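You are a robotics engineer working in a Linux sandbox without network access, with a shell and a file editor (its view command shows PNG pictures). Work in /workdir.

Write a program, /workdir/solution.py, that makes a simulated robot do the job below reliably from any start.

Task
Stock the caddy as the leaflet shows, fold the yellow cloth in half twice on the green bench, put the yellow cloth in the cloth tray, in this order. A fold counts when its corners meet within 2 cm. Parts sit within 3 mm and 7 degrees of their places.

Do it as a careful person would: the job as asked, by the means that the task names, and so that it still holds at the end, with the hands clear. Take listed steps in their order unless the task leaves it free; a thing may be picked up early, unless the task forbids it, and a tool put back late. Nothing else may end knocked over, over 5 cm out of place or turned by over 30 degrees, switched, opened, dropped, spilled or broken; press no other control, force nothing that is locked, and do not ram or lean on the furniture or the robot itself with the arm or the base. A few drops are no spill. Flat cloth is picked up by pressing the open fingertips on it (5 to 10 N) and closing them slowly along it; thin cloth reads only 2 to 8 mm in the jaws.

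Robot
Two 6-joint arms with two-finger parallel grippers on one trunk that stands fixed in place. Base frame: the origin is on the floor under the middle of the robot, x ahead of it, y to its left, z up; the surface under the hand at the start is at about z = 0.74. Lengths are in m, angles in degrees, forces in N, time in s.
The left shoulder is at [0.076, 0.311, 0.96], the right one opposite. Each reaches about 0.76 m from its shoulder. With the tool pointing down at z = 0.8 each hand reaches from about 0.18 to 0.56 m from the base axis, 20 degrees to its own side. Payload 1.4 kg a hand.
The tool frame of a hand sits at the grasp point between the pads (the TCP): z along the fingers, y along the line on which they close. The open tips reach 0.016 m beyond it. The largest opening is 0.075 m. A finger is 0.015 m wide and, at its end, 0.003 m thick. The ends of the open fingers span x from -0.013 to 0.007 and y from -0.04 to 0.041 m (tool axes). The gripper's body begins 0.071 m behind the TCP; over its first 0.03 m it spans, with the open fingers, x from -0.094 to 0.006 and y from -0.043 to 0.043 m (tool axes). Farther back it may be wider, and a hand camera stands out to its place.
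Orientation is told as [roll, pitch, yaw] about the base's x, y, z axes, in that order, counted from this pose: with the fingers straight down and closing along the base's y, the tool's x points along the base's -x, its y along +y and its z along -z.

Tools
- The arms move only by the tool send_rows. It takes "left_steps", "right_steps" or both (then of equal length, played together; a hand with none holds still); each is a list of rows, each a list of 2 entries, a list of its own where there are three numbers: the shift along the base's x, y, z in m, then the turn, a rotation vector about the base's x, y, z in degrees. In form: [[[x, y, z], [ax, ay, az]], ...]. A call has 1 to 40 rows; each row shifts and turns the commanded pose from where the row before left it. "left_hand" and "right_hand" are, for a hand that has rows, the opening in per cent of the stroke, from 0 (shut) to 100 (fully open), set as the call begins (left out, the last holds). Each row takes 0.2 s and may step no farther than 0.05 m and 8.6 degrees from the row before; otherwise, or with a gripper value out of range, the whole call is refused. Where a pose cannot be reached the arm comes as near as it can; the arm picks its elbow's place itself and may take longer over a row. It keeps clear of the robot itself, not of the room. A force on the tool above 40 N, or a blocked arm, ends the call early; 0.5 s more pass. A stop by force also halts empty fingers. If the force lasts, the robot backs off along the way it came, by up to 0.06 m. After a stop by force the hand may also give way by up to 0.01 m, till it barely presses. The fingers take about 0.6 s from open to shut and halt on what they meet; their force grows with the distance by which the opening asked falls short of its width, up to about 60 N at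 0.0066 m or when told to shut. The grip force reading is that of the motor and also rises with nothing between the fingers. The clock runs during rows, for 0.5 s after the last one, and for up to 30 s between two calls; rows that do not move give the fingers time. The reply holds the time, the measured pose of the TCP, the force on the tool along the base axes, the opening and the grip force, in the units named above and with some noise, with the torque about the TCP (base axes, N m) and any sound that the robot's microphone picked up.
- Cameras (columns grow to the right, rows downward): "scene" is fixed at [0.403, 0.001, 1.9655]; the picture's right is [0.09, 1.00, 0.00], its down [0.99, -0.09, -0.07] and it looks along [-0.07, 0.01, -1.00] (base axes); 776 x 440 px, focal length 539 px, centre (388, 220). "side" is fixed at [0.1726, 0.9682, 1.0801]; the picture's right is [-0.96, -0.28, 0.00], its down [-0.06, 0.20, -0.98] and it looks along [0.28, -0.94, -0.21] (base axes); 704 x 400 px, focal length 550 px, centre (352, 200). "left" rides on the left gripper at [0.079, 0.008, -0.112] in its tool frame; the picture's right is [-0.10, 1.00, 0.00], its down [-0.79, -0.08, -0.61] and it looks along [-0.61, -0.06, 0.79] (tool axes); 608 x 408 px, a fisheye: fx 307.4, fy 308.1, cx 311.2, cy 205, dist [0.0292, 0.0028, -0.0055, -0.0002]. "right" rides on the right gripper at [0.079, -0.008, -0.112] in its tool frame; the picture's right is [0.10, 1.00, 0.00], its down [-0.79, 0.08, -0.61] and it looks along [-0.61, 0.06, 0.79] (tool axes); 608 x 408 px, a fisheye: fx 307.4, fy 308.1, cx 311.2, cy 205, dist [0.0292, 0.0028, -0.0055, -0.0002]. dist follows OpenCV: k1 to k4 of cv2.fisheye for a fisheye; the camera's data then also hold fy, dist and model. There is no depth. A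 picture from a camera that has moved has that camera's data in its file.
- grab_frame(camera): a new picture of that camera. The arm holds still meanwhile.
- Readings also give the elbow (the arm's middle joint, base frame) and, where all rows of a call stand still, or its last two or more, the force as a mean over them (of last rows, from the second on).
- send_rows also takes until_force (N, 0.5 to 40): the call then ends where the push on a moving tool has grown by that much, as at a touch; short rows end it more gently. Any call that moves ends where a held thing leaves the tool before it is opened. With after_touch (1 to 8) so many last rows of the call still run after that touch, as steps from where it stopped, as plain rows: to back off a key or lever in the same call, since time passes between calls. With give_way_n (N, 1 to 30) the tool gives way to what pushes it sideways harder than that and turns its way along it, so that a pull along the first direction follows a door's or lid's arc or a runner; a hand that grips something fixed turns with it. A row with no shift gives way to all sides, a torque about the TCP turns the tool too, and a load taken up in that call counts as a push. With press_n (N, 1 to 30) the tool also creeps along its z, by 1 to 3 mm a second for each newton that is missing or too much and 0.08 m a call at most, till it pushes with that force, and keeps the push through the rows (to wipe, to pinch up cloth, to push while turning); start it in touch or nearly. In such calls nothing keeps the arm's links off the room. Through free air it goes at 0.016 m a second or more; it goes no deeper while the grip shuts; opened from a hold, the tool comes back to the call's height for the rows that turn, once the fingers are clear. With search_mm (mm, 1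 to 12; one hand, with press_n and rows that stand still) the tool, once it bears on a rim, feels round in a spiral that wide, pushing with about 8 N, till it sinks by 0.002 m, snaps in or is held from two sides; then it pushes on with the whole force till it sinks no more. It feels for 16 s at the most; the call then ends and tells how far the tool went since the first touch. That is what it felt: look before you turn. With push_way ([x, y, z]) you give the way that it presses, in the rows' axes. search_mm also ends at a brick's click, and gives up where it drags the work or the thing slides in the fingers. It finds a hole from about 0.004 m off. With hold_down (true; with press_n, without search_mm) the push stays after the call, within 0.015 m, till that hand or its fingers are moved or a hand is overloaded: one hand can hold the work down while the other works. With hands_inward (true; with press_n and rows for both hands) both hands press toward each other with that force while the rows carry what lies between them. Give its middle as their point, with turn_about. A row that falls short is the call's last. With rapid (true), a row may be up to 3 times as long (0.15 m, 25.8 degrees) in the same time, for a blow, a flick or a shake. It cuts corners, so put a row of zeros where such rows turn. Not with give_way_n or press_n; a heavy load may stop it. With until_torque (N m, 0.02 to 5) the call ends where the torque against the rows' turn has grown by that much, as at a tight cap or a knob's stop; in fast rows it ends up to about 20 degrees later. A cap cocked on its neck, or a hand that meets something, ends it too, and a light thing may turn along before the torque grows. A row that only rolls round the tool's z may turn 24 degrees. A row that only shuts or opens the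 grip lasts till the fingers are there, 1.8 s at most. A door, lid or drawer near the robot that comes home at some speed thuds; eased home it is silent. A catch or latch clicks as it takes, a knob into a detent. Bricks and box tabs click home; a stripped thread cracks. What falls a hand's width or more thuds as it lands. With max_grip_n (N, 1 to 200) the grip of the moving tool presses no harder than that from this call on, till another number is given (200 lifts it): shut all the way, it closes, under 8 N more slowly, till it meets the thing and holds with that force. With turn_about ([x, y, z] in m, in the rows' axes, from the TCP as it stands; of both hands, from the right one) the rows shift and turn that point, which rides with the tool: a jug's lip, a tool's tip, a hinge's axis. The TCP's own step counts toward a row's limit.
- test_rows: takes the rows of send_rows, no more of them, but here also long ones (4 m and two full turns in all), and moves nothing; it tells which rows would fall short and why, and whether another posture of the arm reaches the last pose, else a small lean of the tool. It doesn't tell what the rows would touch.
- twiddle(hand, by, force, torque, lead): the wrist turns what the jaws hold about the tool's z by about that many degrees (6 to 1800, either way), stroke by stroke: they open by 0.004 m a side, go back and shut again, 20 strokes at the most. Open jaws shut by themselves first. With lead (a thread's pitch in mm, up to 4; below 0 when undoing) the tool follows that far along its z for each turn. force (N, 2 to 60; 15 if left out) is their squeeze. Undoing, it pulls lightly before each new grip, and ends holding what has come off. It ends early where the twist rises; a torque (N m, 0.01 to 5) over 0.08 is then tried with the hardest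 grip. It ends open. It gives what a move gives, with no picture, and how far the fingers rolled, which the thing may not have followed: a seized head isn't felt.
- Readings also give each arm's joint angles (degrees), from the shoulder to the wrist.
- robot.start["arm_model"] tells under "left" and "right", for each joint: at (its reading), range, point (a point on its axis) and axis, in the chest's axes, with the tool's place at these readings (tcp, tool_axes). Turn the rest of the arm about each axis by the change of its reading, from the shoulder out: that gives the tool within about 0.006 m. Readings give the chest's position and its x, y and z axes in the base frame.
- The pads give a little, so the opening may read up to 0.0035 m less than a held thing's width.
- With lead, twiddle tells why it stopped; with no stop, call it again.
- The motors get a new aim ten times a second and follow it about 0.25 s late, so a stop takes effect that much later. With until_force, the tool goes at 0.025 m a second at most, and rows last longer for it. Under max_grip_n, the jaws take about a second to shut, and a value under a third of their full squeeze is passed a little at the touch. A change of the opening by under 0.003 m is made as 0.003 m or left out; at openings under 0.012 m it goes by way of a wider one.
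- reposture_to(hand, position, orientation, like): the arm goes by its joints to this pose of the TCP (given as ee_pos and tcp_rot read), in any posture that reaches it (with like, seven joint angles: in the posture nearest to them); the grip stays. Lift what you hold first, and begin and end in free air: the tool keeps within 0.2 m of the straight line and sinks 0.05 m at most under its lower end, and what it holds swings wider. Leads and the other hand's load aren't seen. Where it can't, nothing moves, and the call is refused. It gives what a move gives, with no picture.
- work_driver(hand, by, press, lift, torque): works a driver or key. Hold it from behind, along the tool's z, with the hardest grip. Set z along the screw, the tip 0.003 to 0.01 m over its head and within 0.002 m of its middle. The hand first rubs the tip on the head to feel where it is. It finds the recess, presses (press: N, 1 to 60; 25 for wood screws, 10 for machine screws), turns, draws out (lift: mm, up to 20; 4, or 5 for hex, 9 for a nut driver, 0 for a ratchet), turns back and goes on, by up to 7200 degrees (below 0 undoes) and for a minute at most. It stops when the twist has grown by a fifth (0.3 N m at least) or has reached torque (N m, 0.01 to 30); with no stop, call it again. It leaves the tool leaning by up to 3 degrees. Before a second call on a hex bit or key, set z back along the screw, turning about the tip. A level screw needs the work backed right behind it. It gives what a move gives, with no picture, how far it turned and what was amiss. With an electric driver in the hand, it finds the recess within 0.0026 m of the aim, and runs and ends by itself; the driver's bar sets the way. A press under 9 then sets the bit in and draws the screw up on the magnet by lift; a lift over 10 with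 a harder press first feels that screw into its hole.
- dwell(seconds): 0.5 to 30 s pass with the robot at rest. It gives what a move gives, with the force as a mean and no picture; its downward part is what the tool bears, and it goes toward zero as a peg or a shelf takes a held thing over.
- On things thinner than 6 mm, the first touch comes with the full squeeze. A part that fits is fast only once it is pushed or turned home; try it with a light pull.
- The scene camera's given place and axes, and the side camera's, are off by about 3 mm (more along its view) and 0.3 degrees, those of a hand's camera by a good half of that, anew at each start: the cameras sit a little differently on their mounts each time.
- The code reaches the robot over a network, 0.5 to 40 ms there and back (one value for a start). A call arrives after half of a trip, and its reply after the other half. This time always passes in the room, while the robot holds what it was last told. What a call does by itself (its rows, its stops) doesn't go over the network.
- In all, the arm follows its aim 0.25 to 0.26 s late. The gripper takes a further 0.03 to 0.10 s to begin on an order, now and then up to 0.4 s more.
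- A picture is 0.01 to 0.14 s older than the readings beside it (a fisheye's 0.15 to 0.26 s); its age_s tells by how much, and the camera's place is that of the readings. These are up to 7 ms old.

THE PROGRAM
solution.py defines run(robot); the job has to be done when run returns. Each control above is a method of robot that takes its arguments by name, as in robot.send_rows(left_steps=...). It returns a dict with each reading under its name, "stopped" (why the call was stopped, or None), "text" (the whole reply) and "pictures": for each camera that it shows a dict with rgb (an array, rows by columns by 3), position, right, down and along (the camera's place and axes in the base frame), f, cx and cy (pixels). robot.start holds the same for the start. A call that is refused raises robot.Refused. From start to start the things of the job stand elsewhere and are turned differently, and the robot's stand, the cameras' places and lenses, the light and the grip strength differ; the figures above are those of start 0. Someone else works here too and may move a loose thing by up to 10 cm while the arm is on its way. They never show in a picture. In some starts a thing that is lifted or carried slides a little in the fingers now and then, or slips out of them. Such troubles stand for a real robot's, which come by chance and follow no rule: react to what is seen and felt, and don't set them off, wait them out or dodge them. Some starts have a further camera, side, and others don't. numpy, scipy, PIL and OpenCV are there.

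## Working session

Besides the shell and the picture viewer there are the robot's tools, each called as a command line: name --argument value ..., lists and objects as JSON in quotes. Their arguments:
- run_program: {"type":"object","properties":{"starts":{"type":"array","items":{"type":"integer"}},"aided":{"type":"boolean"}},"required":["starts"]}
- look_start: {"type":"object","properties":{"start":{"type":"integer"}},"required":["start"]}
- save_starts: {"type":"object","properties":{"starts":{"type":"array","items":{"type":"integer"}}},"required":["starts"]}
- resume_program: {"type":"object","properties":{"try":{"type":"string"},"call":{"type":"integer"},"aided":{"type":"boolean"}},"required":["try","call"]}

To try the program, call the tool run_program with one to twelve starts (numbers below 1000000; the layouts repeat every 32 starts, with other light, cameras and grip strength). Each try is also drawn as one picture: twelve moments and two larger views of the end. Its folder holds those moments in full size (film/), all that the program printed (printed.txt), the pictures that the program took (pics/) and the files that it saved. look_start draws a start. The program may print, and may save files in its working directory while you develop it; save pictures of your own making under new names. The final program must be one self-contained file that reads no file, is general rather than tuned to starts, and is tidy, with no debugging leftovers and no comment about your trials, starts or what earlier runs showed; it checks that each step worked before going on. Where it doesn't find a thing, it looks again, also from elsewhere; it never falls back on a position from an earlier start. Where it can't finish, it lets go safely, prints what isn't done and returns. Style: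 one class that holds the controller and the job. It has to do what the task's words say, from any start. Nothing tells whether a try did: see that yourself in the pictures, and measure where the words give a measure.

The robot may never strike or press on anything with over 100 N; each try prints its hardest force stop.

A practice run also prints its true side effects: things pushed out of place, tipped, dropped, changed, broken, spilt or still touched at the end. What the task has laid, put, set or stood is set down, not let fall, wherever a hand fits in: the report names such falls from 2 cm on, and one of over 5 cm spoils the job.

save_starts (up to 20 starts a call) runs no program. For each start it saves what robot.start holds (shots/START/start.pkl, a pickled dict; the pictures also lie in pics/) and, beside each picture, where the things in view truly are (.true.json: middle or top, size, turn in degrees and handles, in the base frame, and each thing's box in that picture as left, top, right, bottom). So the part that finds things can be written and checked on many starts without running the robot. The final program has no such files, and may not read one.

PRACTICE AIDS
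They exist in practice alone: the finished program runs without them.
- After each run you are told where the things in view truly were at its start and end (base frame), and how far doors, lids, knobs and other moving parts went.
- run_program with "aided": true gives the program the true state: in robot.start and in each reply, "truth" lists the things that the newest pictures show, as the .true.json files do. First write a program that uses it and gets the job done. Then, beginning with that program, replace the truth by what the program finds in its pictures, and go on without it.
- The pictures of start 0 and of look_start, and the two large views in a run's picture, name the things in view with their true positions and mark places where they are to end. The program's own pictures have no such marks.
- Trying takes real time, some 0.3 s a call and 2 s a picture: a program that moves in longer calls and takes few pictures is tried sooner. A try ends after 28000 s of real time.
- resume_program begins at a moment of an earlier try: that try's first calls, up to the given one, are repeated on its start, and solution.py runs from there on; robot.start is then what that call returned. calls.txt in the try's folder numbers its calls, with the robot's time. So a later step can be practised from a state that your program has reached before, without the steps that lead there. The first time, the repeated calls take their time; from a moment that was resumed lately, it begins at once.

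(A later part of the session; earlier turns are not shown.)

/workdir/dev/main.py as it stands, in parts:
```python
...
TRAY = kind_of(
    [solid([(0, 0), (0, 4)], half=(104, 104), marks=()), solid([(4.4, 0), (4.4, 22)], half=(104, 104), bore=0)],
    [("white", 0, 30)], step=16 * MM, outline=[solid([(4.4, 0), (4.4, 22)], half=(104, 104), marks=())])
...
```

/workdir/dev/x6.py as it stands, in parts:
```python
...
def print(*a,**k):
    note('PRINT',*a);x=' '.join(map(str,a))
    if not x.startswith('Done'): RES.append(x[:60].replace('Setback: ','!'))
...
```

run_program --starts '[2016,2017,2020,2021,2022,2024,2025,2026,2027,2028,2029,2030]' --aided true

```text
start 2016: the program ran to its end; ended at 449 s after 274 calls; force stops 0; side effects: none; picture: runs/056_start2016/film.png
truly, at the start (base frame, m): caddy middle [0.508, 0.238, 0.757], turned 108.0 degrees; blue tissue pack middle [0.32, 0.267, 0.775], turned -176.0 degrees; red air blower middle [0.333, 0.189, 0.797], turned 102.0 degrees; dropper bottle middle [0.339, 0.366, 0.787], turned -124.0 degrees; purple inspection torch middle [0.305, 0.123, 0.775], turned 41.0 degrees; swab tube middle [0.27, 0.195, 0.779], turned -106.0 degrees; finger cot jar middle [0.382, 0.081, 0.77], turned 83.0 degrees; yellow cloth middle [0.419, -0.131, 0.742], its own corners [[0.257, 0.002, 0.741], [0.287, -0.293, 0.741], [0.579, -0.248, 0.741], [0.553, 0.018, 0.741]], 95% lying open; green bench top [0.58, -0.1, 0.74], turned 90.0 degrees; cloth tray top [0.423, -0.43, 0.744], turned 53.0 degrees
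truly, at the end (base frame, m): caddy middle [0.508, 0.238, 0.757], turned 108.0 degrees; blue tissue pack middle [0.46, 0.286, 0.786], turned 109.0 degrees; red air blower middle [0.499, 0.168, 0.808], turned 111.0 degrees; dropper bottle middle [0.479, 0.229, 0.798], turned -155.0 degrees; purple inspection torch middle [0.561, 0.188, 0.786], turned 80.0 degrees; swab tube middle [0.541, 0.25, 0.79], turned -36.0 degrees; finger cot jar middle [0.522, 0.306, 0.781], turned 172.0 degrees; yellow cloth middle [0.44, -0.444, 0.747], its own corners [[0.446, -0.343, 0.747], [0.453, -0.346, 0.75], [0.447, -0.347, 0.75], [0.435, -0.343, 0.745]], 27% lying open; green bench top [0.58, -0.1, 0.74], turned 90.0 degrees; cloth tray top [0.423, -0.431, 0.744], turned 53.0 degrees; cloth tray middle [0.423, -0.431, 0.751], turned -127.0 degrees
A SOCK ok FOLD2 22 LAUNCH 21 TRAY 18 t449

start 2017: the program ran to its end; ended at 681 s after 320 calls; force stops 0; side effects: none; picture: runs/056_start2017/film.png
truly, at the start (base frame, m): caddy middle [0.55, 0.396, 0.757], turned 105.0 degrees; blue tissue pack middle [0.383, 0.228, 0.775], turned 70.0 degrees; red air blower middle [0.35, 0.383, 0.797], turned -12.0 degrees; dropper bottle middle [0.46, 0.213, 0.787], turned -88.0 degrees; purple inspection torch middle [0.347, 0.326, 0.775], turned -138.0 degrees; swab tube middle [0.38, 0.578, 0.779], turned -74.0 degrees; finger cot jar middle [0.376, 0.459, 0.77], turned -136.0 degrees; yellow cloth middle [0.481, 0.053, 0.742], its own corners [[0.337, 0.204, 0.741], [0.331, -0.092, 0.741], [0.626, -0.082, 0.741], [0.632, 0.184, 0.741]], 95% lying open; green bench top [0.63, 0.05, 0.74], turned 90.0 degrees; cloth tray top [0.546, -0.315, 0.744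], turned 95.0 degrees
truly, at the end (base frame, m): caddy middle [0.55, 0.396, 0.757], turned 105.0 degrees; blue tissue pack middle [0.505, 0.447, 0.786], turned 104.0 degrees; red air blower middle [0.537, 0.326, 0.808], turned -47.0 degrees; dropper bottle middle [0.521, 0.389, 0.798], turned -64.0 degrees; purple inspection torch middle [0.347, 0.326, 0.775], turned -138.0 degrees; swab tube middle [0.583, 0.405, 0.79], turned -122.0 degrees; finger cot jar middle [0.568, 0.464, 0.781], turned -161.0 degrees; yellow cloth middle [0.549, -0.331, 0.747], its own corners [[0.559, -0.233, 0.745], [0.599, -0.232, 0.747], [0.582, -0.237, 0.746], [0.542, -0.236, 0.745]], 31% lying open; green bench top [0.63, 0.05, 0.74], turned 90.0 degrees; cloth tray top [0.546, -0.317, 0.744], turned 95.0 degrees
A !there is no way to take hold of the inspection torc !there is no way to take hold of the inspection torc !there is no way to take hold of the inspection torc !there is no way to take hold of the inspection torc !there is no way to take hold of the inspection torc !there is no way to take hold of the inspection torc SOCK ins 254 z-10 t0 !it lacks the inspection torch. Not done: stock the caddy; it lacks the inspection torch. !the fingers did not get all layers of the cloth. FOLD2 69 LAUNCH 68 TRAY 57 t681

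start 2020: the program ran to its end; ended at 449 s after 278 calls; force stops 0; side effects: none; picture: runs/056_start2020/film.png
truly, at the start (base frame, m): caddy middle [0.514, 0.438, 0.757], turned -3.0 degrees; blue tissue pack middle [0.454, 0.251, 0.775], turned -17.0 degrees; red air blower middle [0.327, 0.332, 0.797], turned 31.0 degrees; dropper bottle middle [0.518, 0.169, 0.787], turned -161.0 degrees; purple inspection torch middle [0.428, 0.158, 0.775], turned 25.0 degrees; swab tube middle [0.255, 0.394, 0.779], turned -43.0 degrees; finger cot jar middle [0.316, 0.225, 0.77], turned -89.0 degrees; yellow cloth middle [0.423, -0.01, 0.742], its own corners [[0.243, 0.095, 0.741], [0.319, -0.191, 0.741], [0.6, -0.101, 0.741], [0.533, 0.156, 0.741]], 95% lying open; green bench top [0.58, 0.0, 0.74], turned 90.0 degrees; cloth tray top [0.521, -0.318, 0.744], turned 107.0 degrees
truly, at the end (base frame, m): caddy middle [0.514, 0.438, 0.757], turned -3.0 degrees; blue tissue pack middle [0.576, 0.466, 0.786], turned -3.0 degrees; red air blower middle [0.45, 0.47, 0.808], turned 48.0 degrees; dropper bottle middle [0.516, 0.468, 0.798], turned -114.0 degrees; purple inspection torch middle [0.447, 0.407, 0.786], turned 63.0 degrees; swab tube middle [0.513, 0.403, 0.79], turned -116.0 degrees; finger cot jar middle [0.572, 0.401, 0.781], turned 19.0 degrees; yellow cloth middle [0.522, -0.32, 0.747], its own corners [[0.543, -0.218, 0.747], [0.551, -0.223, 0.749], [0.542, -0.229, 0.75], [0.532, -0.219, 0.745]], 28% lying open; green bench top [0.58, 0.0, 0.74], turned 90.0 degrees; cloth tray top [0.52, -0.318, 0.744], turned 107.0 degrees; cloth tray middle [0.52, -0.318, 0.751], turned -73.0 degrees
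A SOCK ok FOLD2 16 LAUNCH 16 TRAY 19 t449

start 2021: the program ran to its end; ended at 504 s after 288 calls; force stops 0; side effects: none; picture: runs/056_start2021/film.png
truly, at the start (base frame, m): caddy middle [0.607, 0.167, 0.757], turned 38.0 degrees; blue tissue pack middle [0.38, 0.29, 0.775], turned 171.0 degrees; red air blower middle [0.424, 0.122, 0.797], turned -13.0 degrees; dropper bottle middle [0.349, 0.055, 0.787], turned -2.0 degrees; purple inspection torch middle [0.395, 0.201, 0.775], turned 65.0 degrees; swab tube middle [0.53, 0.014, 0.779], turned -175.0 degrees; finger cot jar middle [0.417, 0.363, 0.77], turned 143.0 degrees; yellow cloth middle [0.563, -0.16, 0.742], its own corners [[0.416, -0.012, 0.741], [0.415, -0.308, 0.741], [0.71, -0.293, 0.741], [0.712, -0.026, 0.741]], 94% lying open; green bench top [0.68, -0.15, 0.74], turned 90.0 degrees; cloth tray top [0.562, -0.51, 0.744], turned 111.0 degrees
truly, at the end (base frame, m): caddy middle [0.607, 0.167, 0.757], turned 38.0 degrees; blue tissue pack middle [0.636, 0.227, 0.786], turned -142.0 degrees; red air blower middle [0.536, 0.15, 0.808], turned -14.0 degrees; dropper bottle middle [0.589, 0.19, 0.798], turned 47.0 degrees; purple inspection torch middle [0.577, 0.1, 0.786], turned 64.0 degrees; swab tube middle [0.629, 0.14, 0.79], turned -176.0 degrees; finger cot jar middle [0.676, 0.176, 0.781], turned 92.0 degrees; yellow cloth middle [0.547, -0.515, 0.747], its own corners [[0.558, -0.415, 0.747], [0.559, -0.414, 0.749], [0.556, -0.417, 0.751], [0.552, -0.418, 0.745]], 26% lying open; green bench top [0.68, -0.15, 0.74], turned 90.0 degrees; cloth tray top [0.562, -0.51, 0.744], turned 111.0 degrees; cloth tray middle [0.562, -0.51, 0.751], turned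 -69.0 degrees
A SOCK ok FOLD2 9 LAUNCH 9 TRAY 9 t504

start 2022: the program ran to its end; ended at 446 s after 287 calls; force stops 0; side effects: none; picture: runs/056_start2022/film.png
truly, at the start (base frame, m): caddy middle [0.555, 0.204, 0.757], turned 7.0 degrees; blue tissue pack middle [0.304, 0.04, 0.775], turned 92.0 degrees; red air blower middle [0.3, 0.366, 0.797], turned -23.0 degrees; dropper bottle middle [0.365, 0.204, 0.787], turned -160.0 degrees; purple inspection torch middle [0.38, 0.1, 0.775], turned 51.0 degrees; swab tube middle [0.456, 0.069, 0.779], turned -92.0 degrees; finger cot jar middle [0.293, 0.233, 0.77], turned 178.0 degrees; yellow cloth middle [0.501, -0.162, 0.742], its own corners [[0.375, 0.005, 0.741], [0.335, -0.288, 0.741], [0.629, -0.313, 0.741], [0.666, -0.049, 0.741]], 95% lying open; green bench top [0.63, -0.15, 0.74], turned 90.0 degrees; cloth tray top [0.411, -0.487, 0.744], turned 64.0 degrees; red grating case middle [0.4, 0.81, 0.749], turned -98.0 degrees; cloth tray middle [0.411, -0.487, 0.751], turned -116.0 degrees
truly, at the end (base frame, m): caddy middle [0.555, 0.204, 0.757], turned 7.0 degrees; blue tissue pack middle [0.611, 0.241, 0.786], turned -173.0 degrees; red air blower middle [0.485, 0.225, 0.808], turned -75.0 degrees; dropper bottle middle [0.551, 0.234, 0.798], turned -139.0 degrees; purple inspection torch middle [0.495, 0.163, 0.786], turned 40.0 degrees; swab tube middle [0.559, 0.17, 0.79], turned -53.0 degrees; finger cot jar middle [0.619, 0.177, 0.781], turned -173.0 degrees; yellow cloth middle [0.422, -0.49, 0.747], its own corners [[0.408, -0.388, 0.747], [0.411, -0.389, 0.75], [0.407, -0.396, 0.751], [0.403, -0.391, 0.745]], 27% lying open; green bench top [0.63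, -0.15, 0.74], turned 90.0 degrees; cloth tray top [0.411, -0.487, 0.744], turned 64.0 degrees; cloth tray middle [0.411, -0.487, 0.751], turned -116.0 degrees
A SOCK ok FOLD2 8 LAUNCH 8 TRAY 9 t446

start 2024: the program ran to its end; ended at 442 s after 279 calls; force stops 0; side effects: none; picture: runs/056_start2024/film.png
truly, at the start (base frame, m): caddy middle [0.455, 0.276, 0.757], turned 70.0 degrees; blue tissue pack middle [0.415, 0.442, 0.775], turned -5.0 degrees; red air blower middle [0.292, 0.154, 0.797], turned -24.0 degrees; dropper bottle middle [0.241, 0.404, 0.787], turned -74.0 degrees; purple inspection torch middle [0.251, 0.333, 0.775], turned 140.0 degrees; swab tube middle [0.225, 0.268, 0.779], turned -17.0 degrees; finger cot jar middle [0.218, 0.076, 0.77], turned -155.0 degrees; yellow cloth middle [0.395, -0.133, 0.742], its own corners [[0.248, 0.016, 0.741], [0.247, -0.28, 0.741], [0.542, -0.266, 0.741], [0.544, 0.001, 0.741]], 95% lying open; green bench top [0.58, -0.1, 0.74], turned 90.0 degrees; cloth tray top [0.405, -0.456, 0.744], turned 105.0 degrees
truly, at the end (base frame, m): caddy middle [0.455, 0.276, 0.757], turned 70.0 degrees; blue tissue pack middle [0.447, 0.342, 0.786], turned -111.0 degrees; red air blower middle [0.404, 0.225, 0.808], turned 5.0 degrees; dropper bottle middle [0.428, 0.286, 0.798], turned -164.0 degrees; purple inspection torch middle [0.465, 0.203, 0.786], turned 70.0 degrees; swab tube middle [0.488, 0.264, 0.79], turned 63.0 degrees; finger cot jar middle [0.508, 0.32, 0.781], turned -54.0 degrees; yellow cloth middle [0.411, -0.47, 0.748], its own corners [[0.469, -0.395, 0.747], [0.472, -0.386, 0.748], [0.462, -0.383, 0.75], [0.467, -0.39, 0.745]], 27% lying open;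 green bench top [0.58, -0.1, 0.74], turned 90.0 degrees; cloth tray top [0.405, -0.456, 0.744], turned 105.0 degrees; cloth tray middle [0.405, -0.456, 0.751], turned -75.0 degrees
A SOCK ok FOLD2 19 LAUNCH 18 TRAY 14 t442

start 2025: the program ran to its end; ended at 512 s after 332 calls; force stops 0; side effects: none; picture: runs/056_start2025/film.png
truly, at the start (base frame, m): caddy middle [0.565, 0.281, 0.757], turned -87.0 degrees; blue tissue pack middle [0.321, 0.377, 0.775], turned -27.0 degrees; red air blower middle [0.34, 0.242, 0.797], turned 51.0 degrees; dropper bottle middle [0.329, 0.46, 0.787], turned 68.0 degrees; purple inspection torch middle [0.445, 0.277, 0.775], turned -65.0 degrees; swab tube middle [0.269, 0.218, 0.779], turned 100.0 degrees; finger cot jar middle [0.488, 0.53, 0.77], turned -93.0 degrees; yellow cloth middle [0.46, 0.0, 0.742], its own corners [[0.313, 0.149, 0.741], [0.312, -0.147, 0.741], [0.607, -0.133, 0.741], [0.609, 0.134, 0.741]], 96% lying open; green bench top [0.63, 0.0, 0.74], turned 90.0 degrees; cloth tray top [0.376, -0.277, 0.744], turned 82.0 degrees; cloth tray middle [0.376, -0.277, 0.751], turned -98.0 degrees
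truly, at the end (base frame, m): caddy middle [0.565, 0.281, 0.757], turned -87.0 degrees; blue tissue pack middle [0.597, 0.223, 0.786], turned -87.0 degrees; red air blower middle [0.592, 0.348, 0.808], turned 73.0 degrees; dropper bottle middle [0.596, 0.282, 0.798], turned 20.0 degrees; purple inspection torch middle [0.528, 0.344, 0.786], turned -62.0 degrees; swab tube middle [0.532, 0.279, 0.79], turned 172.0 degrees; finger cot jar middle [0.533, 0.22, 0.781], turned -131.0 degrees; yellow cloth middle [0.359, -0.273, 0.747], its own corners [[0.417, -0.19, 0.746], [0.427, -0.198, 0.749], [0.424, -0.2, 0.75], [0.413, -0.188, 0.745]], 27% lying open; green bench top [0.63, 0.0, 0.74], turned 90.0 degrees; cloth tray top [0.376, -0.277, 0.744], turned 82.0 degrees; cloth tray middle [0.376, -0.277, 0.751], turned -98.0 degrees
A SOCK ok FOLD2 14 LAUNCH 14 TRAY 17 t512

start 2026: the program ran to its end; ended at 589 s after 322 calls; force stops 0; side effects: none; picture: runs/056_start2026/film.png
truly, at the start (base frame, m): caddy middle [0.67, 0.238, 0.757], turned 75.0 degrees; blue tissue pack middle [0.498, 0.405, 0.775], turned -140.0 degrees; red air blower middle [0.507, 0.227, 0.797], turned 137.0 degrees; dropper bottle middle [0.409, 0.38, 0.787], turned 135.0 degrees; purple inspection torch middle [0.526, 0.155, 0.775], turned -29.0 degrees; swab tube middle [0.462, 0.164, 0.779], turned -123.0 degrees; finger cot jar middle [0.405, 0.234, 0.77], turned 8.0 degrees; yellow cloth middle [0.601, -0.083, 0.742], its own corners [[0.459, 0.07, 0.741], [0.449, -0.226, 0.741], [0.744, -0.221, 0.741], [0.754, 0.046, 0.741]], 94% lying open; green bench top [0.73, -0.05, 0.74], turned 90.0 degrees; cloth tray top [0.573, -0.418, 0.744],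 turned 97.0 degrees
truly, at the end (base frame, m): caddy middle [0.67, 0.238, 0.757], turned 75.0 degrees; blue tissue pack middle [0.657, 0.303, 0.786], turned -105.0 degrees; red air blower middle [0.624, 0.182, 0.808], turned 161.0 degrees; dropper bottle middle [0.641, 0.245, 0.798], turned 110.0 degrees; purple inspection torch middle [0.669, 0.174, 0.787], turned -22.0 degrees; swab tube middle [0.703, 0.23, 0.79], turned -129.0 degrees; finger cot jar middle [0.719, 0.287, 0.781], turned 13.0 degrees; yellow cloth middle [0.575, -0.43, 0.748], its own corners [[0.607, -0.332, 0.747], [0.616, -0.339, 0.749], [0.615, -0.343, 0.75], [0.602, -0.331, 0.745]], 27% lying open; green bench top [0.73, -0.05, 0.74], turned 90.0 degrees; cloth tray top [0.573, -0.419, 0.744], turned 97.0 degrees; cloth tray middle [0.573, -0.419, 0.751], turned -83.0 degrees
A !the inspection torch is nowhere to be seen. SOCK ins 19 z-0 t20 FOLD2 7 LAUNCH 7 TRAY 18 t589

start 2027: the program ran to its end; ended at 870 s after 475 calls; force stops 0; side effects: none; picture: runs/056_start2027/film.png
truly, at the start (base frame, m): caddy middle [0.518, 0.249, 0.757], turned 16.0 degrees; blue tissue pack middle [0.299, 0.14, 0.775], turned 164.0 degrees; red air blower middle [0.365, 0.498, 0.797], turned -30.0 degrees; dropper bottle middle [0.332, 0.357, 0.787], turned -63.0 degrees; purple inspection torch middle [0.276, 0.27, 0.775], turned -53.0 degrees; swab tube middle [0.24, 0.374, 0.779], turned 165.0 degrees; finger cot jar middle [0.23, 0.152, 0.77], turned -124.0 degrees; yellow cloth middle [0.367, -0.073, 0.742], its own corners [[0.244, 0.096, 0.741], [0.198, -0.196, 0.741], [0.492, -0.227, 0.741], [0.535, 0.037, 0.741]], 95% lying open; green bench top [0.58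, -0.05, 0.74], turned 90.0 degrees; cloth tray top [0.447, -0.349, 0.744], turned 97.0 degrees; cloth tray middle [0.447, -0.349, 0.751], turned -83.0 degrees
truly, at the end (base frame, m): caddy middle [0.518, 0.249, 0.757], turned 16.0 degrees; blue tissue pack middle [0.567, 0.295, 0.786], turned -164.0 degrees; red air blower middle [0.446, 0.26, 0.808], turned -63.0 degrees; dropper bottle middle [0.51, 0.278, 0.798], turned -77.0 degrees; purple inspection torch middle [0.466, 0.198, 0.786], turned -36.0 degrees; swab tube middle [0.528, 0.216, 0.79], turned 101.0 degrees; finger cot jar middle [0.585, 0.234, 0.781], turned -108.0 degrees; yellow cloth middle [0.468, -0.368, 0.751], its own corners [[0.56, -0.324, 0.78], [0.549, -0.322, 0.776], [0.495, -0.287, 0.751], [0.47, -0.26, 0.746]], 31% lying open; green bench top [0.58, -0.05, 0.74], turned 90.0 degrees; cloth tray top [0.447, -0.349, 0.744], turned 97.0 degrees; cloth tray middle [0.447, -0.349, 0.751], turned -83.0 degrees
A SOCK ok !the fingers did not get all layers of the cloth. !the fingers did not get all layers of the cloth. !the fingers did not get all layers of the cloth. !the fingers did not get all layers of the cloth. !its corners do not meet. Not done: fold the cloth in half twice; its corners do not m FOLD2 129 LAUNCH 127 TRAY 115 t870

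start 2028: the program ran to its end; ended at 467 s after 283 calls; force stops 0; side effects: none; picture: runs/056_start2028/film.png
truly, at the start (base frame, m): caddy middle [0.574, 0.258, 0.757], turned 13.0 degrees; blue tissue pack middle [0.404, 0.172, 0.775], turned -147.0 degrees; red air blower middle [0.458, 0.451, 0.797], turned 10.0 degrees; dropper bottle middle [0.349, 0.25, 0.787], turned -83.0 degrees; purple inspection torch middle [0.329, 0.475, 0.775], turned 64.0 degrees; swab tube middle [0.297, 0.168, 0.779], turned -116.0 degrees; finger cot jar middle [0.294, 0.399, 0.77], turned -86.0 degrees; yellow cloth middle [0.527, -0.049, 0.742], its own corners [[0.401, 0.118, 0.741], [0.361, -0.175, 0.741], [0.655, -0.2, 0.741], [0.692, 0.064, 0.741]], 95% lying open; green bench top [0.63, -0.05, 0.74], turned 90.0 degrees; cloth tray top [0.413, -0.336, 0.744], turned 84.0 degrees; cloth tray middle [0.413, -0.336, 0.751], turned -96.0 degrees
truly, at the end (base frame, m): caddy middle [0.574, 0.258, 0.757], turned 13.0 degrees; blue tissue pack middle [0.627, 0.3, 0.786], turned -167.0 degrees; red air blower middle [0.504, 0.272, 0.808], turned 3.0 degrees; dropper bottle middle [0.569, 0.287, 0.798], turned -50.0 degrees; purple inspection torch middle [0.518, 0.211, 0.786], turned -13.0 degrees; swab tube middle [0.583, 0.225, 0.79], turned -43.0 degrees; finger cot jar middle [0.642, 0.239, 0.781], turned 167.0 degrees; yellow cloth middle [0.412, -0.336, 0.747], its own corners [[0.465, -0.248, 0.747], [0.462, -0.251, 0.749], [0.459, -0.251, 0.75], [0.454, -0.246, 0.745]], 27% lying open; green bench top [0.63, -0.05, 0.74], turned 90.0 degrees; cloth tray top [0.413, -0.336, 0.744], turned 84.0 degrees; cloth tray middle [0.413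, -0.336, 0.751], turned -96.0 degrees
A SOCK ok FOLD2 14 LAUNCH 14 TRAY 11 t467

start 2029: the program ran to its end; ended at 465 s after 297 calls; force stops 0; side effects: none; picture: runs/056_start2029/film.png
truly, at the start (base frame, m): caddy middle [0.528, 0.235, 0.757], turned -67.0 degrees; blue tissue pack middle [0.283, 0.237, 0.775], turned 116.0 degrees; red air blower middle [0.359, 0.18, 0.797], turned -145.0 degrees; dropper bottle middle [0.426, 0.061, 0.787], turned -177.0 degrees; purple inspection torch middle [0.368, 0.246, 0.775], turned 26.0 degrees; swab tube middle [0.36, 0.071, 0.779], turned 149.0 degrees; finger cot jar middle [0.223, -0.042, 0.77], turned 82.0 degrees; yellow cloth middle [0.441, -0.143, 0.742], its own corners [[0.293, 0.005, 0.741], [0.294, -0.291, 0.741], [0.589, -0.275, 0.741], [0.589, -0.008, 0.741]], 96% lying open; green bench top [0.58, -0.15, 0.74], turned 90.0 degrees; cloth tray top [0.372, -0.493, 0.744], turned 74.0 degrees; red grating case middle [0.35, 0.81, 0.749], turned -98.0 degrees; cloth tray middle [0.372, -0.493, 0.751], turned -106.0 degrees; black prism case middle [0.46, 0.8, 0.75], turned -80.0 degrees
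truly, at the end (base frame, m): caddy middle [0.528, 0.235, 0.757], turned -67.0 degrees; blue tissue pack middle [0.579, 0.191, 0.786], turned 113.0 degrees; red air blower middle [0.529, 0.307, 0.808], turned -81.0 degrees; dropper bottle middle [0.555, 0.246, 0.798], turned -153.0 degrees; purple inspection torch middle [0.47, 0.281, 0.786], turned 49.0 degrees; swab tube middle [0.497, 0.221, 0.79], turned -157.0 degrees; finger cot jar middle [0.521, 0.166, 0.781], turned -135.0 degrees; yellow cloth middle [0.358, -0.502, 0.747], its own corners [[0.418, -0.417, 0.746], [0.423, -0.425, 0.75], [0.413, -0.427, 0.751], [0.402, -0.412, 0.745]], 28% lying open; green bench top [0.58, -0.15, 0.74], turned 90.0 degrees; cloth tray top [0.371, -0.496, 0.744], turned 74.0 degrees; cloth tray middle [0.371, -0.496, 0.751], turned -106.0 degrees; red grating case middle [0.35, 0.81, 0.749], turned -98.0 degrees
A !a pose is out of reach. SOCK ok FOLD2 22 LAUNCH 23 TRAY 25 t465

start 2030: the program ran to its end; ended at 456 s after 294 calls; force stops 0; side effects: none; picture: runs/056_start2030/film.png
truly, at the start (base frame, m): caddy middle [0.517, 0.257, 0.757], turned -89.0 degrees; blue tissue pack middle [0.62, 0.305, 0.775], turned -173.0 degrees; red air blower middle [0.326, 0.262, 0.797], turned -105.0 degrees; dropper bottle middle [0.591, 0.411, 0.787], turned 138.0 degrees; purple inspection torch middle [0.287, 0.13, 0.775], turned 112.0 degrees; swab tube middle [0.396, 0.433, 0.779], turned -114.0 degrees; finger cot jar middle [0.405, 0.121, 0.77], turned -171.0 degrees; yellow cloth middle [0.404, -0.094, 0.742], its own corners [[0.257, 0.055, 0.741], [0.256, -0.241, 0.741], [0.551, -0.227, 0.741], [0.553, 0.04, 0.741]], 95% lying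 open; green bench top [0.63, -0.05, 0.74], turned 90.0 degrees; cloth tray top [0.527, -0.392, 0.744], turned 97.0 degrees; cloth tray middle [0.527, -0.392, 0.751], turned -83.0 degrees
truly, at the end (base frame, m): caddy middle [0.517, 0.257, 0.757], turned -89.0 degrees; blue tissue pack middle [0.548, 0.198, 0.786], turned 91.0 degrees; red air blower middle [0.545, 0.324, 0.808], turned -83.0 degrees; dropper bottle middle [0.548, 0.258, 0.798], turned 119.0 degrees; purple inspection torch middle [0.481, 0.321, 0.786], turned -176.0 degrees; swab tube middle [0.483, 0.256, 0.79], turned -133.0 degrees; finger cot jar middle [0.485, 0.197, 0.781], turned -139.0 degrees; yellow cloth middle [0.518, -0.405, 0.748], its own corners [[0.519, -0.302, 0.747], [0.542, -0.308, 0.749], [0.538, -0.312, 0.75], [0.515, -0.303, 0.745]], 28% lying open; green bench top [0.63, -0.05, 0.74], turned 90.0 degrees; cloth tray top [0.527, -0.394, 0.744], turned 97.0 degrees; cloth tray middle [0.527, -0.394, 0.751], turned -83.0 degrees
A SOCK ok FOLD2 18 LAUNCH 18 TRAY 27 t456
```

```bash
cd /workdir/dev; OMP_NUM_THREADS=1 python tab9.py 056 | cut -c1-200; for s in 2016 2020 2021 2022 2024 2025 2026 2028 2029 2030; do echo $s $(grep -h "^F1" ../runs/056_start$s/log.txt | head -1); grep -h "  S \(FOLD2\|pinched\|open\|TRAY\)" ../runs/056_start$s/log.txt | cut -c1-100; done
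```

```text
56:2016 h 0 L 298 298 v  3  1 s  7 12 (  1  0) a 17 18 (  0 -1) s 28 43 (-11  2) tip 12 33 g 4.5 3.8 2.9 z [31 17 16 24] F 16,-3 19,-10 15,-5 =22
56:2017 h 0 L 298 298 v -1  2 s 12  0 ( -0  0) a 25  6 ( -1 -0) s 33  9 ( -1 -2) u 21 -6 (  2 -2) tip 14 33 g 12.6 3.6 3.2
56:2017 h 0 L 295 294 v  2 -3 s 12 17 (  0 -2) a 19 29 ( -0 -2) s 33 38 ( -5 -9) tip 16 34 g 4.8 4.8 8.3 z [38 34  3 23] F 32,-7 68,-15 51,-10 =69
56:2020 h 0 L 299 299 v  2  2 s 12 14 (  0 -0) a 24 27 (  0 -0) s 21 44 (  0 -2) tip 13 33 g 4.6 3.7 3.1 z [30 22 22 35] F 11,-3 15,-7  6,-2 =16
56:2021 h 0 L 297 298 v -0  3 s  5 10 (  1  1) a 15 21 (  1 -0) s 19 37 (  1  1) tip 13 31 g 4.7 4.0 3.1 z [16 11 16 23] F  7,-1  9,-0  6,-0 =9
56:2022 h 0 L 297 297 v  0  2 s  4 12 (  1  0) a 11 20 (  0  0) s 18 37 (  2  0) tip 11 32 g 4.9 4.0 2.7 z [23 20 19 27] F  6, 1  7, 1  4, 1 =8
56:2024 h 0 L 299 300 v  2  2 s -2 13 (  0  1) a  6 24 (  0  1) s 11 28 ( -1 -1) tip 12 31 g 4.9 3.8 3.2 z [10  5  5 17] F  5,-3 11, 9  3,16 =19
56:2025 h 0 L 299 299 v  2  3 s  6 16 (  0 -1) a 17 29 (  0 -1) s 36 40 (  0  1) tip 16 33 g 5.3 4.2 2.9 z [33 33 28 32] F  5,-1 12,-6 11,-5 =14
56:2026 h 0 L 297 297 v  0  3 s  9 20 ( -0 -0) a 22 39 (  1 -0) s 27 48 (  1 -0) tip 11 31 g 7.2 4.4 2.6 z [31 30 34 38] F  3, 0  3, 2  3, 4 =7
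56:2027 h 0 L 295 296 v  1 36 s -16 16 (  2  2) a -11 27 (  3 -2) s -11 27 (  3 -2) u -27 32 (  2 19) tip 14 32 g 0.0 0.0 3.0
56:2027 h 0 L 293 294 v -2 35 s -14 22 (  4 -1) a -5 37 (  4 -3) s -3 38 (  2 -3) u -24 24 (  1  2) tip 15 31 g 12.3 8.4 2.7
56:2027 h 0 L 289 293 v -6 27 s  6 21 (  1  0) a 18 40 ( -1 -3) s 21 47 ( -0 -0) u  5 62 ( -0  7) tip 15 32 g 3.0 2.4 2.7
56:2027 h 0 L 289 295 v -2 25 s -8 17 (  2  3) a -2 31 (  3  1) s  5 31 (  2  1) u -12 19 (  1 13) tip 16 31 g 4.5 3.0 2.4
56:2027 h 0 L 295 294 v -2 30 s  2 11 (  0 -1) a  7 26 (  1 -3) s  9 33 (  1 -1) tip 13 33 g 12.9 8.4 2.7 z [34  1  1 18] F 15,-128 65,-92 26,-27 =129
56:2028 h 0 L 298 299 v -1  2 s 10 14 (  2  1) a 15 21 (  2  0) s 18 39 (  2  0) tip 13 32 g 4.4 3.7 4.1 z [26 21 29 37] F 11,-4  7, 4  3, 7 =14
56:2029 h 0 L 299 299 v  1  2 s 12 16 ( -1  0) a 27 29 ( -1  0) s 47 37 (-19 -2) tip 11 32 g 4.7 3.9 2.9 z [39 20 20 30] F 19,-8 20,-9 13,-6 =22
56:2030 h 0 L 297 297 v  2  4 s  6 14 (  1 -1) a 21 30 (  0 -0) s 34 37 (  0  1) tip 14 34 g 4.8 3.8 2.9 z [32 32 22 29] F  3, 1 16,-8 13,-5 =18
2016 F1 [-3, 1, -1] [0, 2, -2]
  S FOLD2 [[-1, 4, -2], [5, 7, 2], [1, 2, 2], [-4, -13, -3]] 22 top 0.755
  S pinched [[-1, 4, -2], [5, 7, 2], [2, 1, 2], [-6, -12, -3]] 22 top 0.758
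  S open [[-1, 2, -1], [6, 5, 2], [3, 0, 2], [-8, -6, -3]] 19 top 0.768
  S TRAY [[-1, 2, -1], [6, 5, 2], [3, 0, 2], [-8, -6, -3]] 19 top 0.766
2020 F1 [-3, 3, -1] [-2, 2, -2]
  S FOLD2 [[0, 3, -1], [4, 6, 1], [-1, -2, 2], [-4, -8, -3]] 17 top 0.756
  S pinched [[0, 4, -1], [4, 6, 1], [0, -3, 2], [-4, -8, -3]] 17 top 0.761
  S open [[-3, 3, -1], [6, 7, 1], [6, -4, 2], [-8, -7, -3]] 20 top 0.763
  S TRAY [[-3, 3, -1], [6, 7, 1], [6, -4, 2], [-8, -7, -3]] 20 top 0.755
2021 F1 [0, -1, -2] [-2, 1, -2]
  S FOLD2 [[1, 2, -1], [-1, 3, 1], [0, 0, 3], [0, -6, -3]] 10 top 0.753
  S pinched [[1, 2, -1], [-1, 4, 2], [1, -2, 3], [-1, -4, -3]] 10 top 0.76
  S open [[0, 2, -1], [0, 3, 1], [1, -1, 3], [-1, -5, -3]] 9 top 0.766
  S TRAY [[0, 2, -1], [0, 3, 1], [1, -1, 3], [-1, -5, -3]] 9 top 0.766
2022 F1 [1, 0, -2] [-1, 0, -2]
  S FOLD2 [[0, 2, -1], [0, 3, 1], [-1, 0, 2], [1, -4, -3]] 8 top 0.755
  S pinched [[-1, 2, -1], [0, 4, 1], [1, -3, 3], [0, -3, -3]] 8 top 0.758
  S open [[-1, 3, -1], [2, 4, 2], [3, -4, 3], [-3, -3, -3]] 10 top 0.767
  S TRAY [[-1, 3, -1], [2, 4, 2], [3, -4, 3], [-3, -3, -3]] 10 top 0.755
2024 F1 [-2, 2, -1] [-2, 2, -2]
  S FOLD2 [[8, 2, 0], [-4, 6, -1], [-10, -4, 3], [6, -4, -1]] 19 top 0.761
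  S pinched [[7, 2, -1], [-4, 6, -1], [-9, -4, 3], [6, -3, -1]] 17 top 0.763
  S open [[7, 0, 0], [-2, 5, 0], [-6, -4, 2], [1, -1, -2]] 14 top 0.771
  S TRAY [[7, 0, 0], [-2, 5, 0], [-6, -4, 2], [1, -1, -2]] 14 top 0.772
2025 F1 [-2, 1, -1] [-3, 0, -2]
  S FOLD2 [[-3, -2, -2], [4, 5, 2], [3, 4, 2], [-4, -7, -2]] 14 top 0.756
  S pinched [[-3, -2, -2], [4, 5, 2], [3, 4, 2], [-4, -7, -2]] 14 top 0.762
  S open [[-4, -3, -2], [5, 6, 2], [6, 3, 2], [-7, -6, -2]] 18 top 0.764
  S TRAY [[-4, -3, -2], [5, 6, 2], [6, 3, 2], [-7, -6, -2]] 18 top 0.76
2026 F1 [-1, 0, -2] [-4, -1, -2]
  S FOLD2 [[1, 1, -1], [-1, 1, 1], [-3, 1, 2], [2, -2, -3]] 7 top 0.759
  S pinched [[2, 2, -1], [-2, 1, 1], [0, 0, 2], [1, -3, -3]] 6 top 0.76
  S open [[-5, -1, -1], [5, 4, 1], [8, 2, 2], [-8, -5, -3]] 18 top 0.764
  S TRAY [[-5, -1, -1], [5, 4, 1], [8, 2, 2], [-8, -5, -3]] 18 top 0.761
2028 F1 [2, -1, -1] [-3, 0, -1]
  S FOLD2 [[6, 6, -1], [-2, 2, 1], [-5, -2, 2], [2, -6, -3]] 14 top 0.757
  S pinched [[6, 6, -1], [-2, 2, 1], [-5, -3, 2], [1, -5, -3]] 15 top 0.761
  S open [[1, 5, -1], [3, 1, 1], [1, -1, 2], [-4, -5, -3]] 11 top 0.767
  S TRAY [[0, 5, -1], [2, 1, 1], [2, -2, 2], [-5, -5, -3]] 11 top 0.763
2029 F1 [0, 1, -1] [-2, 1, -2]
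  S FOLD2 [[2, 6, -2], [3, 7, 2], [0, 0, 3], [-5, -13, -2]] 22 top 0.756
  S pinched [[1, 6, -2], [3, 8, 2], [2, -2, 3], [-6, -13, -2]] 24 top 0.76
  S open [[-2, 4, -2], [7, 8, 2], [6, -2, 3], [-10, -10, -3]] 25 top 0.767
  S TRAY [[-2, 5, -2], [6, 8, 2], [6, -2, 3], [-10, -10, -3]] 25 top 0.765
2030 F1 [-2, 2, -1] [-4, 1, -2]
  S FOLD2 [[-5, -5, -1], [5, 8, 1], [3, 5, 2], [-3, -8, -3]] 18 top 0.757
  S pinched [[-5, -4, -1], [5, 7, 1], [4, 5, 2], [-4, -8, -3]] 18 top 0.763
  S open [[-9, -5, -1], [10, 9, 1], [10, 4, 2], [-11, -8, -3]] 28 top 0.767
  S TRAY [[-9, -5, -1], [10, 9, 1], [10, 4, 2], [-11, -8, -3]] 28 top 0.763
```

```bash
cd /workdir; cat dev/x6.py; grep -n "torch\|PRINT" runs/056_start2017/log.txt | cut -c1-170 | head -30; grep -n "torch\|PRINT" runs/056_start2026/log.txt | cut -c1-170 | head -40
```

```text
P=dict(redo=0)
SHOW=False
def cl(j,tag,*cams):
    if cams:
        for c in (cams if tag in('pinched','undone','arch','seed','grown') else cams[:1] if SHOW else ()): j.robot.grab_frame(camera=c)
    t=j.robot.truth.get('yellow cloth')
    if t is None: return
    c=np.array(t['own_corners'])*1000
    ex=[]
    if tag in('touch','pinched','raised'):
        for h in HANDS if j.folds<2 else cams:
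            tip=apply(j.frame(h),TIP)*1000;y=j.frame(h)[:3,1]
            ex+=[h[0],tip.round().astype(int).tolist(),'roll %.1f'%(y[2]/DEG),'d',((c-tip)@y).round().astype(int).tolist()]
    j.say('CLOTH',tag,c.round().astype(int).tolist(),*ex,'top',t.get('top_z'))
    r=lambda v:v.round().astype(int).tolist()
    ctr=np.array(t['centre'])*1000
    if tag=='survey' and j.folds==1:
        R=rot_z(bearing(ctr-c.mean(0)));note('F1',r((c[0]-c[3])@R),r((c[1]-c[2])@R))
    if tag in('FOLD2','TRAY','LAUNCH'): RES.append('%s %d'%(tag,max(norm(a-b) for a in c for b in c)))
    if j.folds==2 or tag=='FOLD2':
        R=rot_z(bearing(ctr-c.mean(0))+np.pi/4)
        note('  S',tag,[r((x-c.mean(0))@R) for x in c],round(max(norm(a-b) for a in c for b in c)),'top',t.get('top_z'))
    return c
Dbg.cl=cl
def wrapm(name):
    f=getattr(Job,name)
    def g(s,*a,**k):
        t=time.time()
        try: r=f(s,*a,**k)
        except RuntimeError as e: s.say('<<',name,a[:1],'FAILED',e);raise
        if name=='route': s.say('== route',a[0],'tilt %.0f'%(np.arccos(-r.grasp[2,2])/DEG),None if r.seat is None else r.seat[:3,3]*1000,'%.1fs'%(time.time()-t))
        else: s.say('<<',name,a[:1],r,'gap %.1f'%(1000*s.arms['left'].gap))
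        return r
    setattr(Dbg,name,g)
for n in ('route','pick','insert','set_down','regain','search_for','let_go','trace'): wrapm(n)
_ch=Dbg.check_hold
def ch(s,n):
    r=_ch(s,n);e=apply(inv(s.socket(n)),s.frame(n)[:3,3])*1000
    if norm(e)<60: s.say('     at',n,e,'tip %.1f'%(np.arccos(min(1,s.frame(n)[2,2]))/DEG),'F',s.arms['left'].force)
    return r
Dbg.check_hold=ch

VAR={};RES=[]
def redo(s):
    r=P['redo'] and s.folds==1
    if r: P['redo']-=1
    return r
Dbg.redo=redo
_ins=Dbg.insert
def ins(s,name):
    if P.get('drop')==name[:3]:
        P['drop']=None;F=s.frame('left');s.move({'left':shifted(F,.01*UP)@pose(rotation=rot_y(-24*DEG))});s.grip({'left':STROKE},rows=4);s.move({'left':shifted(s.frame('left'),.04*UP)});raise RuntimeError('TEST drop')
    s.bias=np.array(P.pop('off')[1:]+(0,))*MM if P.get('off',[0])[0]==name[:3] else 0*UP
    try: return _ins(s,name)
    finally: s.bias=0*UP
Dbg.insert=ins;Dbg.bias=0*UP
Dbg.socket=lambda s,n:Job.socket(s,n)@pose(s.bias)
def sock(j):
    T=j.robot.truth;out=[]
    if 'caddy' not in T or 'caddy' not in j.things: return
    c=T['caddy'];y=bearing(j.frame('caddy')[:,0]);R=rot_z(y+wrap(c['yaw']*DEG-y,np.pi/2))
    for n,k in ITEMS.items():
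        t=T.get(TN[n],{});d=(np.array(t.get('centre',t.get('top',[0]*3)))-c['centre'])@R*1000
        e=norm(d[:2]-k.socket);z=t.get('foot_top_z',[0])[0]*1000-750.5
        if e>3.5 or abs(z)>2.5 or t.get('tilt',0)>6: out.append('%s %.0f z%.0f t%s'%(n[:3],e,z,t.get('tilt')))
    RES.append('SOCK '+(' '.join(out) or 'ok'))
def sc(s):
    try:
        if P.get('skip'):
            s.look_from_above()
            for side in (.3,-.3): s.peer('left',s.frame('caddy')[:3,3],side)
        else: Job.stock_caddy(s)
    finally:
        if not P.get('skip'): sock(s)
        if P.get('only'): note(traceback.format_exc());raise KeyboardInterrupt
Dbg.stock_caddy=sc
def print(*a,**k):
    note('PRINT',*a);x=' '.join(map(str,a))
    if not x.startswith('Done'): RES.append(x[:60].replace('Setback: ','!'))
def experiment_(j):
    k=min(VAR,key=lambda k:norm(j.scene_pose[:3,3]-k),default=None)
    V=VAR[k] if k is not None and norm(j.scene_pose[:3,3]-k)<1e-3 else {};P.update(V);note('VAR',V);ITEMS['air blower'].squeeze=P.get('sq',ITEMS['air blower'].squeeze)
    try: j.work()
    except KeyboardInterrupt: pass
    finally: _print(*RES,'t%.0f'%j.robot.time);note('RES',*RES)
10:[4 6] find inspection torch () {} False  []
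12:[6 14] find inspection torch () {} False  []
13:[6 14] find inspection torch () {'lying': True} True [223.4 186.  750.5] ['ins 0.63/0.63/0.6']
14:[6 14] << search_for ('inspection torch',) None gap 75.0
79:[82 114] << route ('inspection torch',) FAILED there is no way to take hold of the inspection torch
80:PRINT Setback: there is no way to take hold of the inspection torch.
81:[84 140] << regain ('inspection torch',) None gap 41.1
82:[84 140] << route ('inspection torch',) FAILED there is no way to take hold of the inspection torch
83:PRINT Setback: there is no way to take hold of the inspection torch.
84:[86 166] << regain ('inspection torch',) None gap 53.2
85:[86 166] << route ('inspection torch',) FAILED there is no way to take hold of the inspection torch
86:PRINT Setback: there is no way to take hold of the inspection torch.
87:[87 191] << regain ('inspection torch',) None gap 65.3
88:[87 191] << route ('inspection torch',) FAILED there is no way to take hold of the inspection torch
89:PRINT Setback: there is no way to take hold of the inspection torch.
90:[88 216] << regain ('inspection torch',) None gap 75.0
91:[88 216] << route ('inspection torch',) FAILED there is no way to take hold of the inspection torch
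92:PRINT Setback: there is no way to take hold of the inspection torch.
93:[89 242] << regain ('inspection torch',) None gap 75.0
94:[89 242] << route ('inspection torch',) FAILED there is no way to take hold of the inspection torch
95:PRINT Setback: there is no way to take hold of the inspection torch.
153:PRINT Setback: it lacks the inspection torch.
154:PRINT Not done: stock the caddy; it lacks the inspection torch.
226:PRINT Setback: the fingers did not get all layers of the cloth.
267:PRINT Done: fold the cloth in half twice.
299:PRINT Done: put the cloth in its tray.
300:RES A !there is no way to take hold of the inspection torc !there is no way to take hold of the inspection torc !there is no way to take hold of the inspection torc !
10:[4 6] find inspection torch () {} True [521.9 162.8 740. ] ['ins 0.85/0.76/0.7']
122:[135 201] == route inspection torch tilt 44 None 1.5s
128:[146 216] << pick ('inspection torch',) True gap 20.6
130:[148 222]      at inspection torch [ 2.4 13.3 21.2] tip 4.1 F [ 3.5 -2.  -2.5]
133:[155 229]      at inspection torch [-0.1 19.2 13.3] tip 12.7 F [-5.4  0.  -3.2]
135:[157 230]      at inspection torch [ 0.  11.  19.3] tip 14.1 F [-6.3  2.5  1.3]
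137:[159 236]      at inspection torch [ 2.6  9.4 10.8] tip 2.3 F [-2.6  1.6  0.5]
139:[161 238]      at inspection torch [ 3.2 10.9 -1. ] tip 2.5 F [-3.1  2.1  2. ]
140:[163 242] << let_go ('inspection torch',) None gap 28.6
146:[172 260] find inspection torch () {} False  []
147:[172 260] find inspection torch () {'lying': True} False  []
149:[174 268] find inspection torch () {} False  []
150:[174 268] find inspection torch () {'lying': True} False  []
152:[176 272] find inspection torch () {} False  []
153:[176 272] find inspection torch () {'lying': True} False  []
155:[178 279] find inspection torch () {} False  []
156:[178 279] find inspection torch () {'lying': True} False  []
158:[180 285] find inspection torch () {} False  []
159:[180 285] find inspection torch () {'lying': True} False  []
161:[182 291] find inspection torch () {} False  []
162:[182 291] find inspection torch () {'lying': True} False  []
164:[184 296] find inspection torch () {} False  []
165:[184 296] find inspection torch () {'lying': True} False  []
167:[186 303] find inspection torch () {} False  []
168:[186 303] find inspection torch () {'lying': True} False  []
170:[188 307] find inspection torch () {} False  []
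171:[188 307] find inspection torch () {'lying': True} False  []
173:[190 312] find inspection torch () {} False  []
174:[190 312] find inspection torch () {'lying': True} False  []
175:[190 312] << search_for ('inspection torch',) FAILED the inspection torch is nowhere to be seen
176:[190 312] << trace ('inspection torch',) FAILED the inspection torch is nowhere to be seen
177:[190 312] << insert ('inspection torch',) FAILED the inspection torch is nowhere to be seen
178:PRINT Setback: the inspection torch is nowhere to be seen.
181:[196 323] << trace ('inspection torch',) None gap 40.6
182:[196 323] << regain ('inspection torch',) None gap 40.6
184:PRINT Done: stock the caddy.
265:PRINT Done: fold the cloth in half twice.
297:PRINT Done: put the cloth in its tray.
298:RES A !the inspection torch is nowhere to be seen. SOCK ins 19 z-0 t20 FOLD2 7 LAUNCH 7 TRAY 18
```

```bash
cd /workdir/dev; cat pv5.py; python pv5.py left "arch pinched" "56:2016:0 56:2029:0 56:2030:0 56:2025:0 56:2024:0 56:2021:0 56:2022:0 56:2028:0 56:2020:0 56:2026:0 56:2017:0 56:2017:1" "(214,70,414,220)" 6; for s in 2016 2020 2021 2022 2024 2025 2026 2028 2029 2030; do echo $s $(grep -h "PLAN3" ../runs/056_start$s/log.txt) $(grep -h "PINCH [0-9]" ../runs/056_start$s/log.txt) $(grep -h "CLOTH touch" ../runs/056_start$s/log.txt | sed -n 2p | grep -o "roll [-0-9.]*"); done
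```

```text
# python pv5.py hand "tags" "run:start:trial ..." box cols
from ov import *
import re
ims=[];hand,tags=sys.argv[1],sys.argv[2].split();x0,y0,x1,y1=eval(sys.argv[4])
cols=int(sys.argv[5]);k_=1280/cols/(x1-x0)
for run in sys.argv[3].split():
    a,b,t=run.split(':');a=int(a);T=open('/workdir/runs/%03d_start%s/log.txt'%(a,b)).read();T2=T[T.index('TRIAL '+t):];log=load('%d:%s'%(a,b))
    for tag in tags:
      n1=int(re.findall(r'\[(\d+) \d+\] CLOTH '+tag,T2)[0]);n=0
      for k,kw,r in log:
        if k not in('state','start'): n+=1
        if k=='grab_frame' and n in(n1-1,n1) and kw['camera']==hand:
            im=cv2.resize(r['pictures'][hand]['rgb'][y0:y1,x0:x1],None,fx=k_,fy=k_,interpolation=cv2.INTER_CUBIC);im=np.ascontiguousarray((255*(im/255.)**.55).astype(np.uint8))
            cv2.putText(im,'%s %s'%(run,tag),(3,14),0,.5,(255,0,0),1);ims.append(im)
geo.save(geo.grid(ims,cols),'a')
2016 [251 415] PLAN3 1.3 (-1, -1, 301, -2, 24, 30) [265 431] PINCH 3.2 roll -0.2 roll 0.4
2020 [255 414] PLAN3 3.3 (4, 11, 265, -2, 24, 30) [269 433] PINCH 4.9 roll -0.3 roll -0.2
2021 [264 466] PLAN3 2.0 (1, 2, 301, -2, 36, 30) [278 485] PINCH 3.1 roll -0.3 roll -0.2
2022 [263 413] PLAN3 2.6 (0, -10, 280, -2, 12, 15) [277 428] PINCH 3.2 roll -0.4 roll 0.3
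2024 [256 410] PLAN3 1.0 (1, 1, 295, -2, 12, 30) [270 426] PINCH 3.5 roll -0.2 roll 0.5
2025 [309 478] PLAN3 3.1 (2, 2, 280, -2, 0, 15) [323 496] PINCH 3.8 roll -0.0 roll 0.5
2026 [299 552] PLAN3 3.6 (1, 23, 261, -2, 24, 30) [313 571] PINCH 3.2 roll -0.1 roll -0.2
2028 [260 434] PLAN3 4.2 (3, 22, 251, -2, 24, 30) [274 450] PINCH 3.3 roll 0.2 roll -0.4
2029 [274 433] PLAN3 4.4 (3, 22, 259, -2, 12, 15) [288 449] PINCH 4.4 roll -0.5 roll 0.5
2030 [271 421] PLAN3 3.6 (2, 22, 258, -2, 24, 30) [285 440] PINCH 3.5 roll -0.4 roll 0.5Traceback (most recent call last):
  File "/workdir/dev/pv5.py", line 7, in <module>
    a,b,t=run.split(':');a=int(a);T=open('/workdir/runs/%03d_start%s/log.txt'%(a,b)).read();T2=T[T.index('TRIAL '+t):];log=load('%d:%s'%(a,b))
                                                                                                 ~~~~~~~^^^^^^^^^^^^
ValueError: substring not found
```

```bash
cd /workdir/dev; cat > tw.py <<'E'
import glob,re,ast,numpy as np
rows=[]
for f in sorted(glob.glob('/workdir/runs/*/log.txt')):
    T=open(f).read()
    m=re.findall(r'PLAN3 [\d.]+ (\(.*\))',T);a=re.findall(r'  S pinched (\[\[.*\]\]) (\d+)',T);b=re.findall(r'  S TRAY (\[\[.*\]\]) (\d+)',T)
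    if len(m)==1 and a and len(b)==1:
        A,B=np.array(ast.literal_eval(a[-1][0])),np.array(ast.literal_eval(b[0][0]))
        d=lambda c:((c[1]+c[2]-c[0]-c[3])/2)[:2]
        rows.append((ast.literal_eval(m[0]),f[14:27],d(A),d(B)-d(A),a[-1][1],b[0][1]))
for r in sorted(rows,key=lambda r:r[0][1]): print(*r)
E
python tw.py; sed -i "s/T2=T\[T.index('TRIAL '+t):\]/T2=T[[m.start() for m in re.finditer('PLAN ',T) if m.start()>T.index('F1 ')][int(t)]:]/" pv5.py;  python pv5.py left "arch pinched" "56:2016:0 56:2029:0 56:2030:0 56:2025:0 56:2024:0 56:2021:0 56:2022:0 56:2028:0 56:2020:0 56:2026:0 56:2017:0 56:2017:1" "(214,70,414,220)" 6
```

```text
Traceback (most recent call last):
  File "/workdir/dev/tw.py", line 9, in <module>
    rows.append((ast.literal_eval(m[0]),f[14:27],d(A),d(B)-d(A),a[-1][1],b[0][1]))
                 ~~~~~~~~~~~~~~~~^^^^^^
ValueError: malformed node or string on line 1: <ast.Call object at 0x7f9fd3d06550>
```

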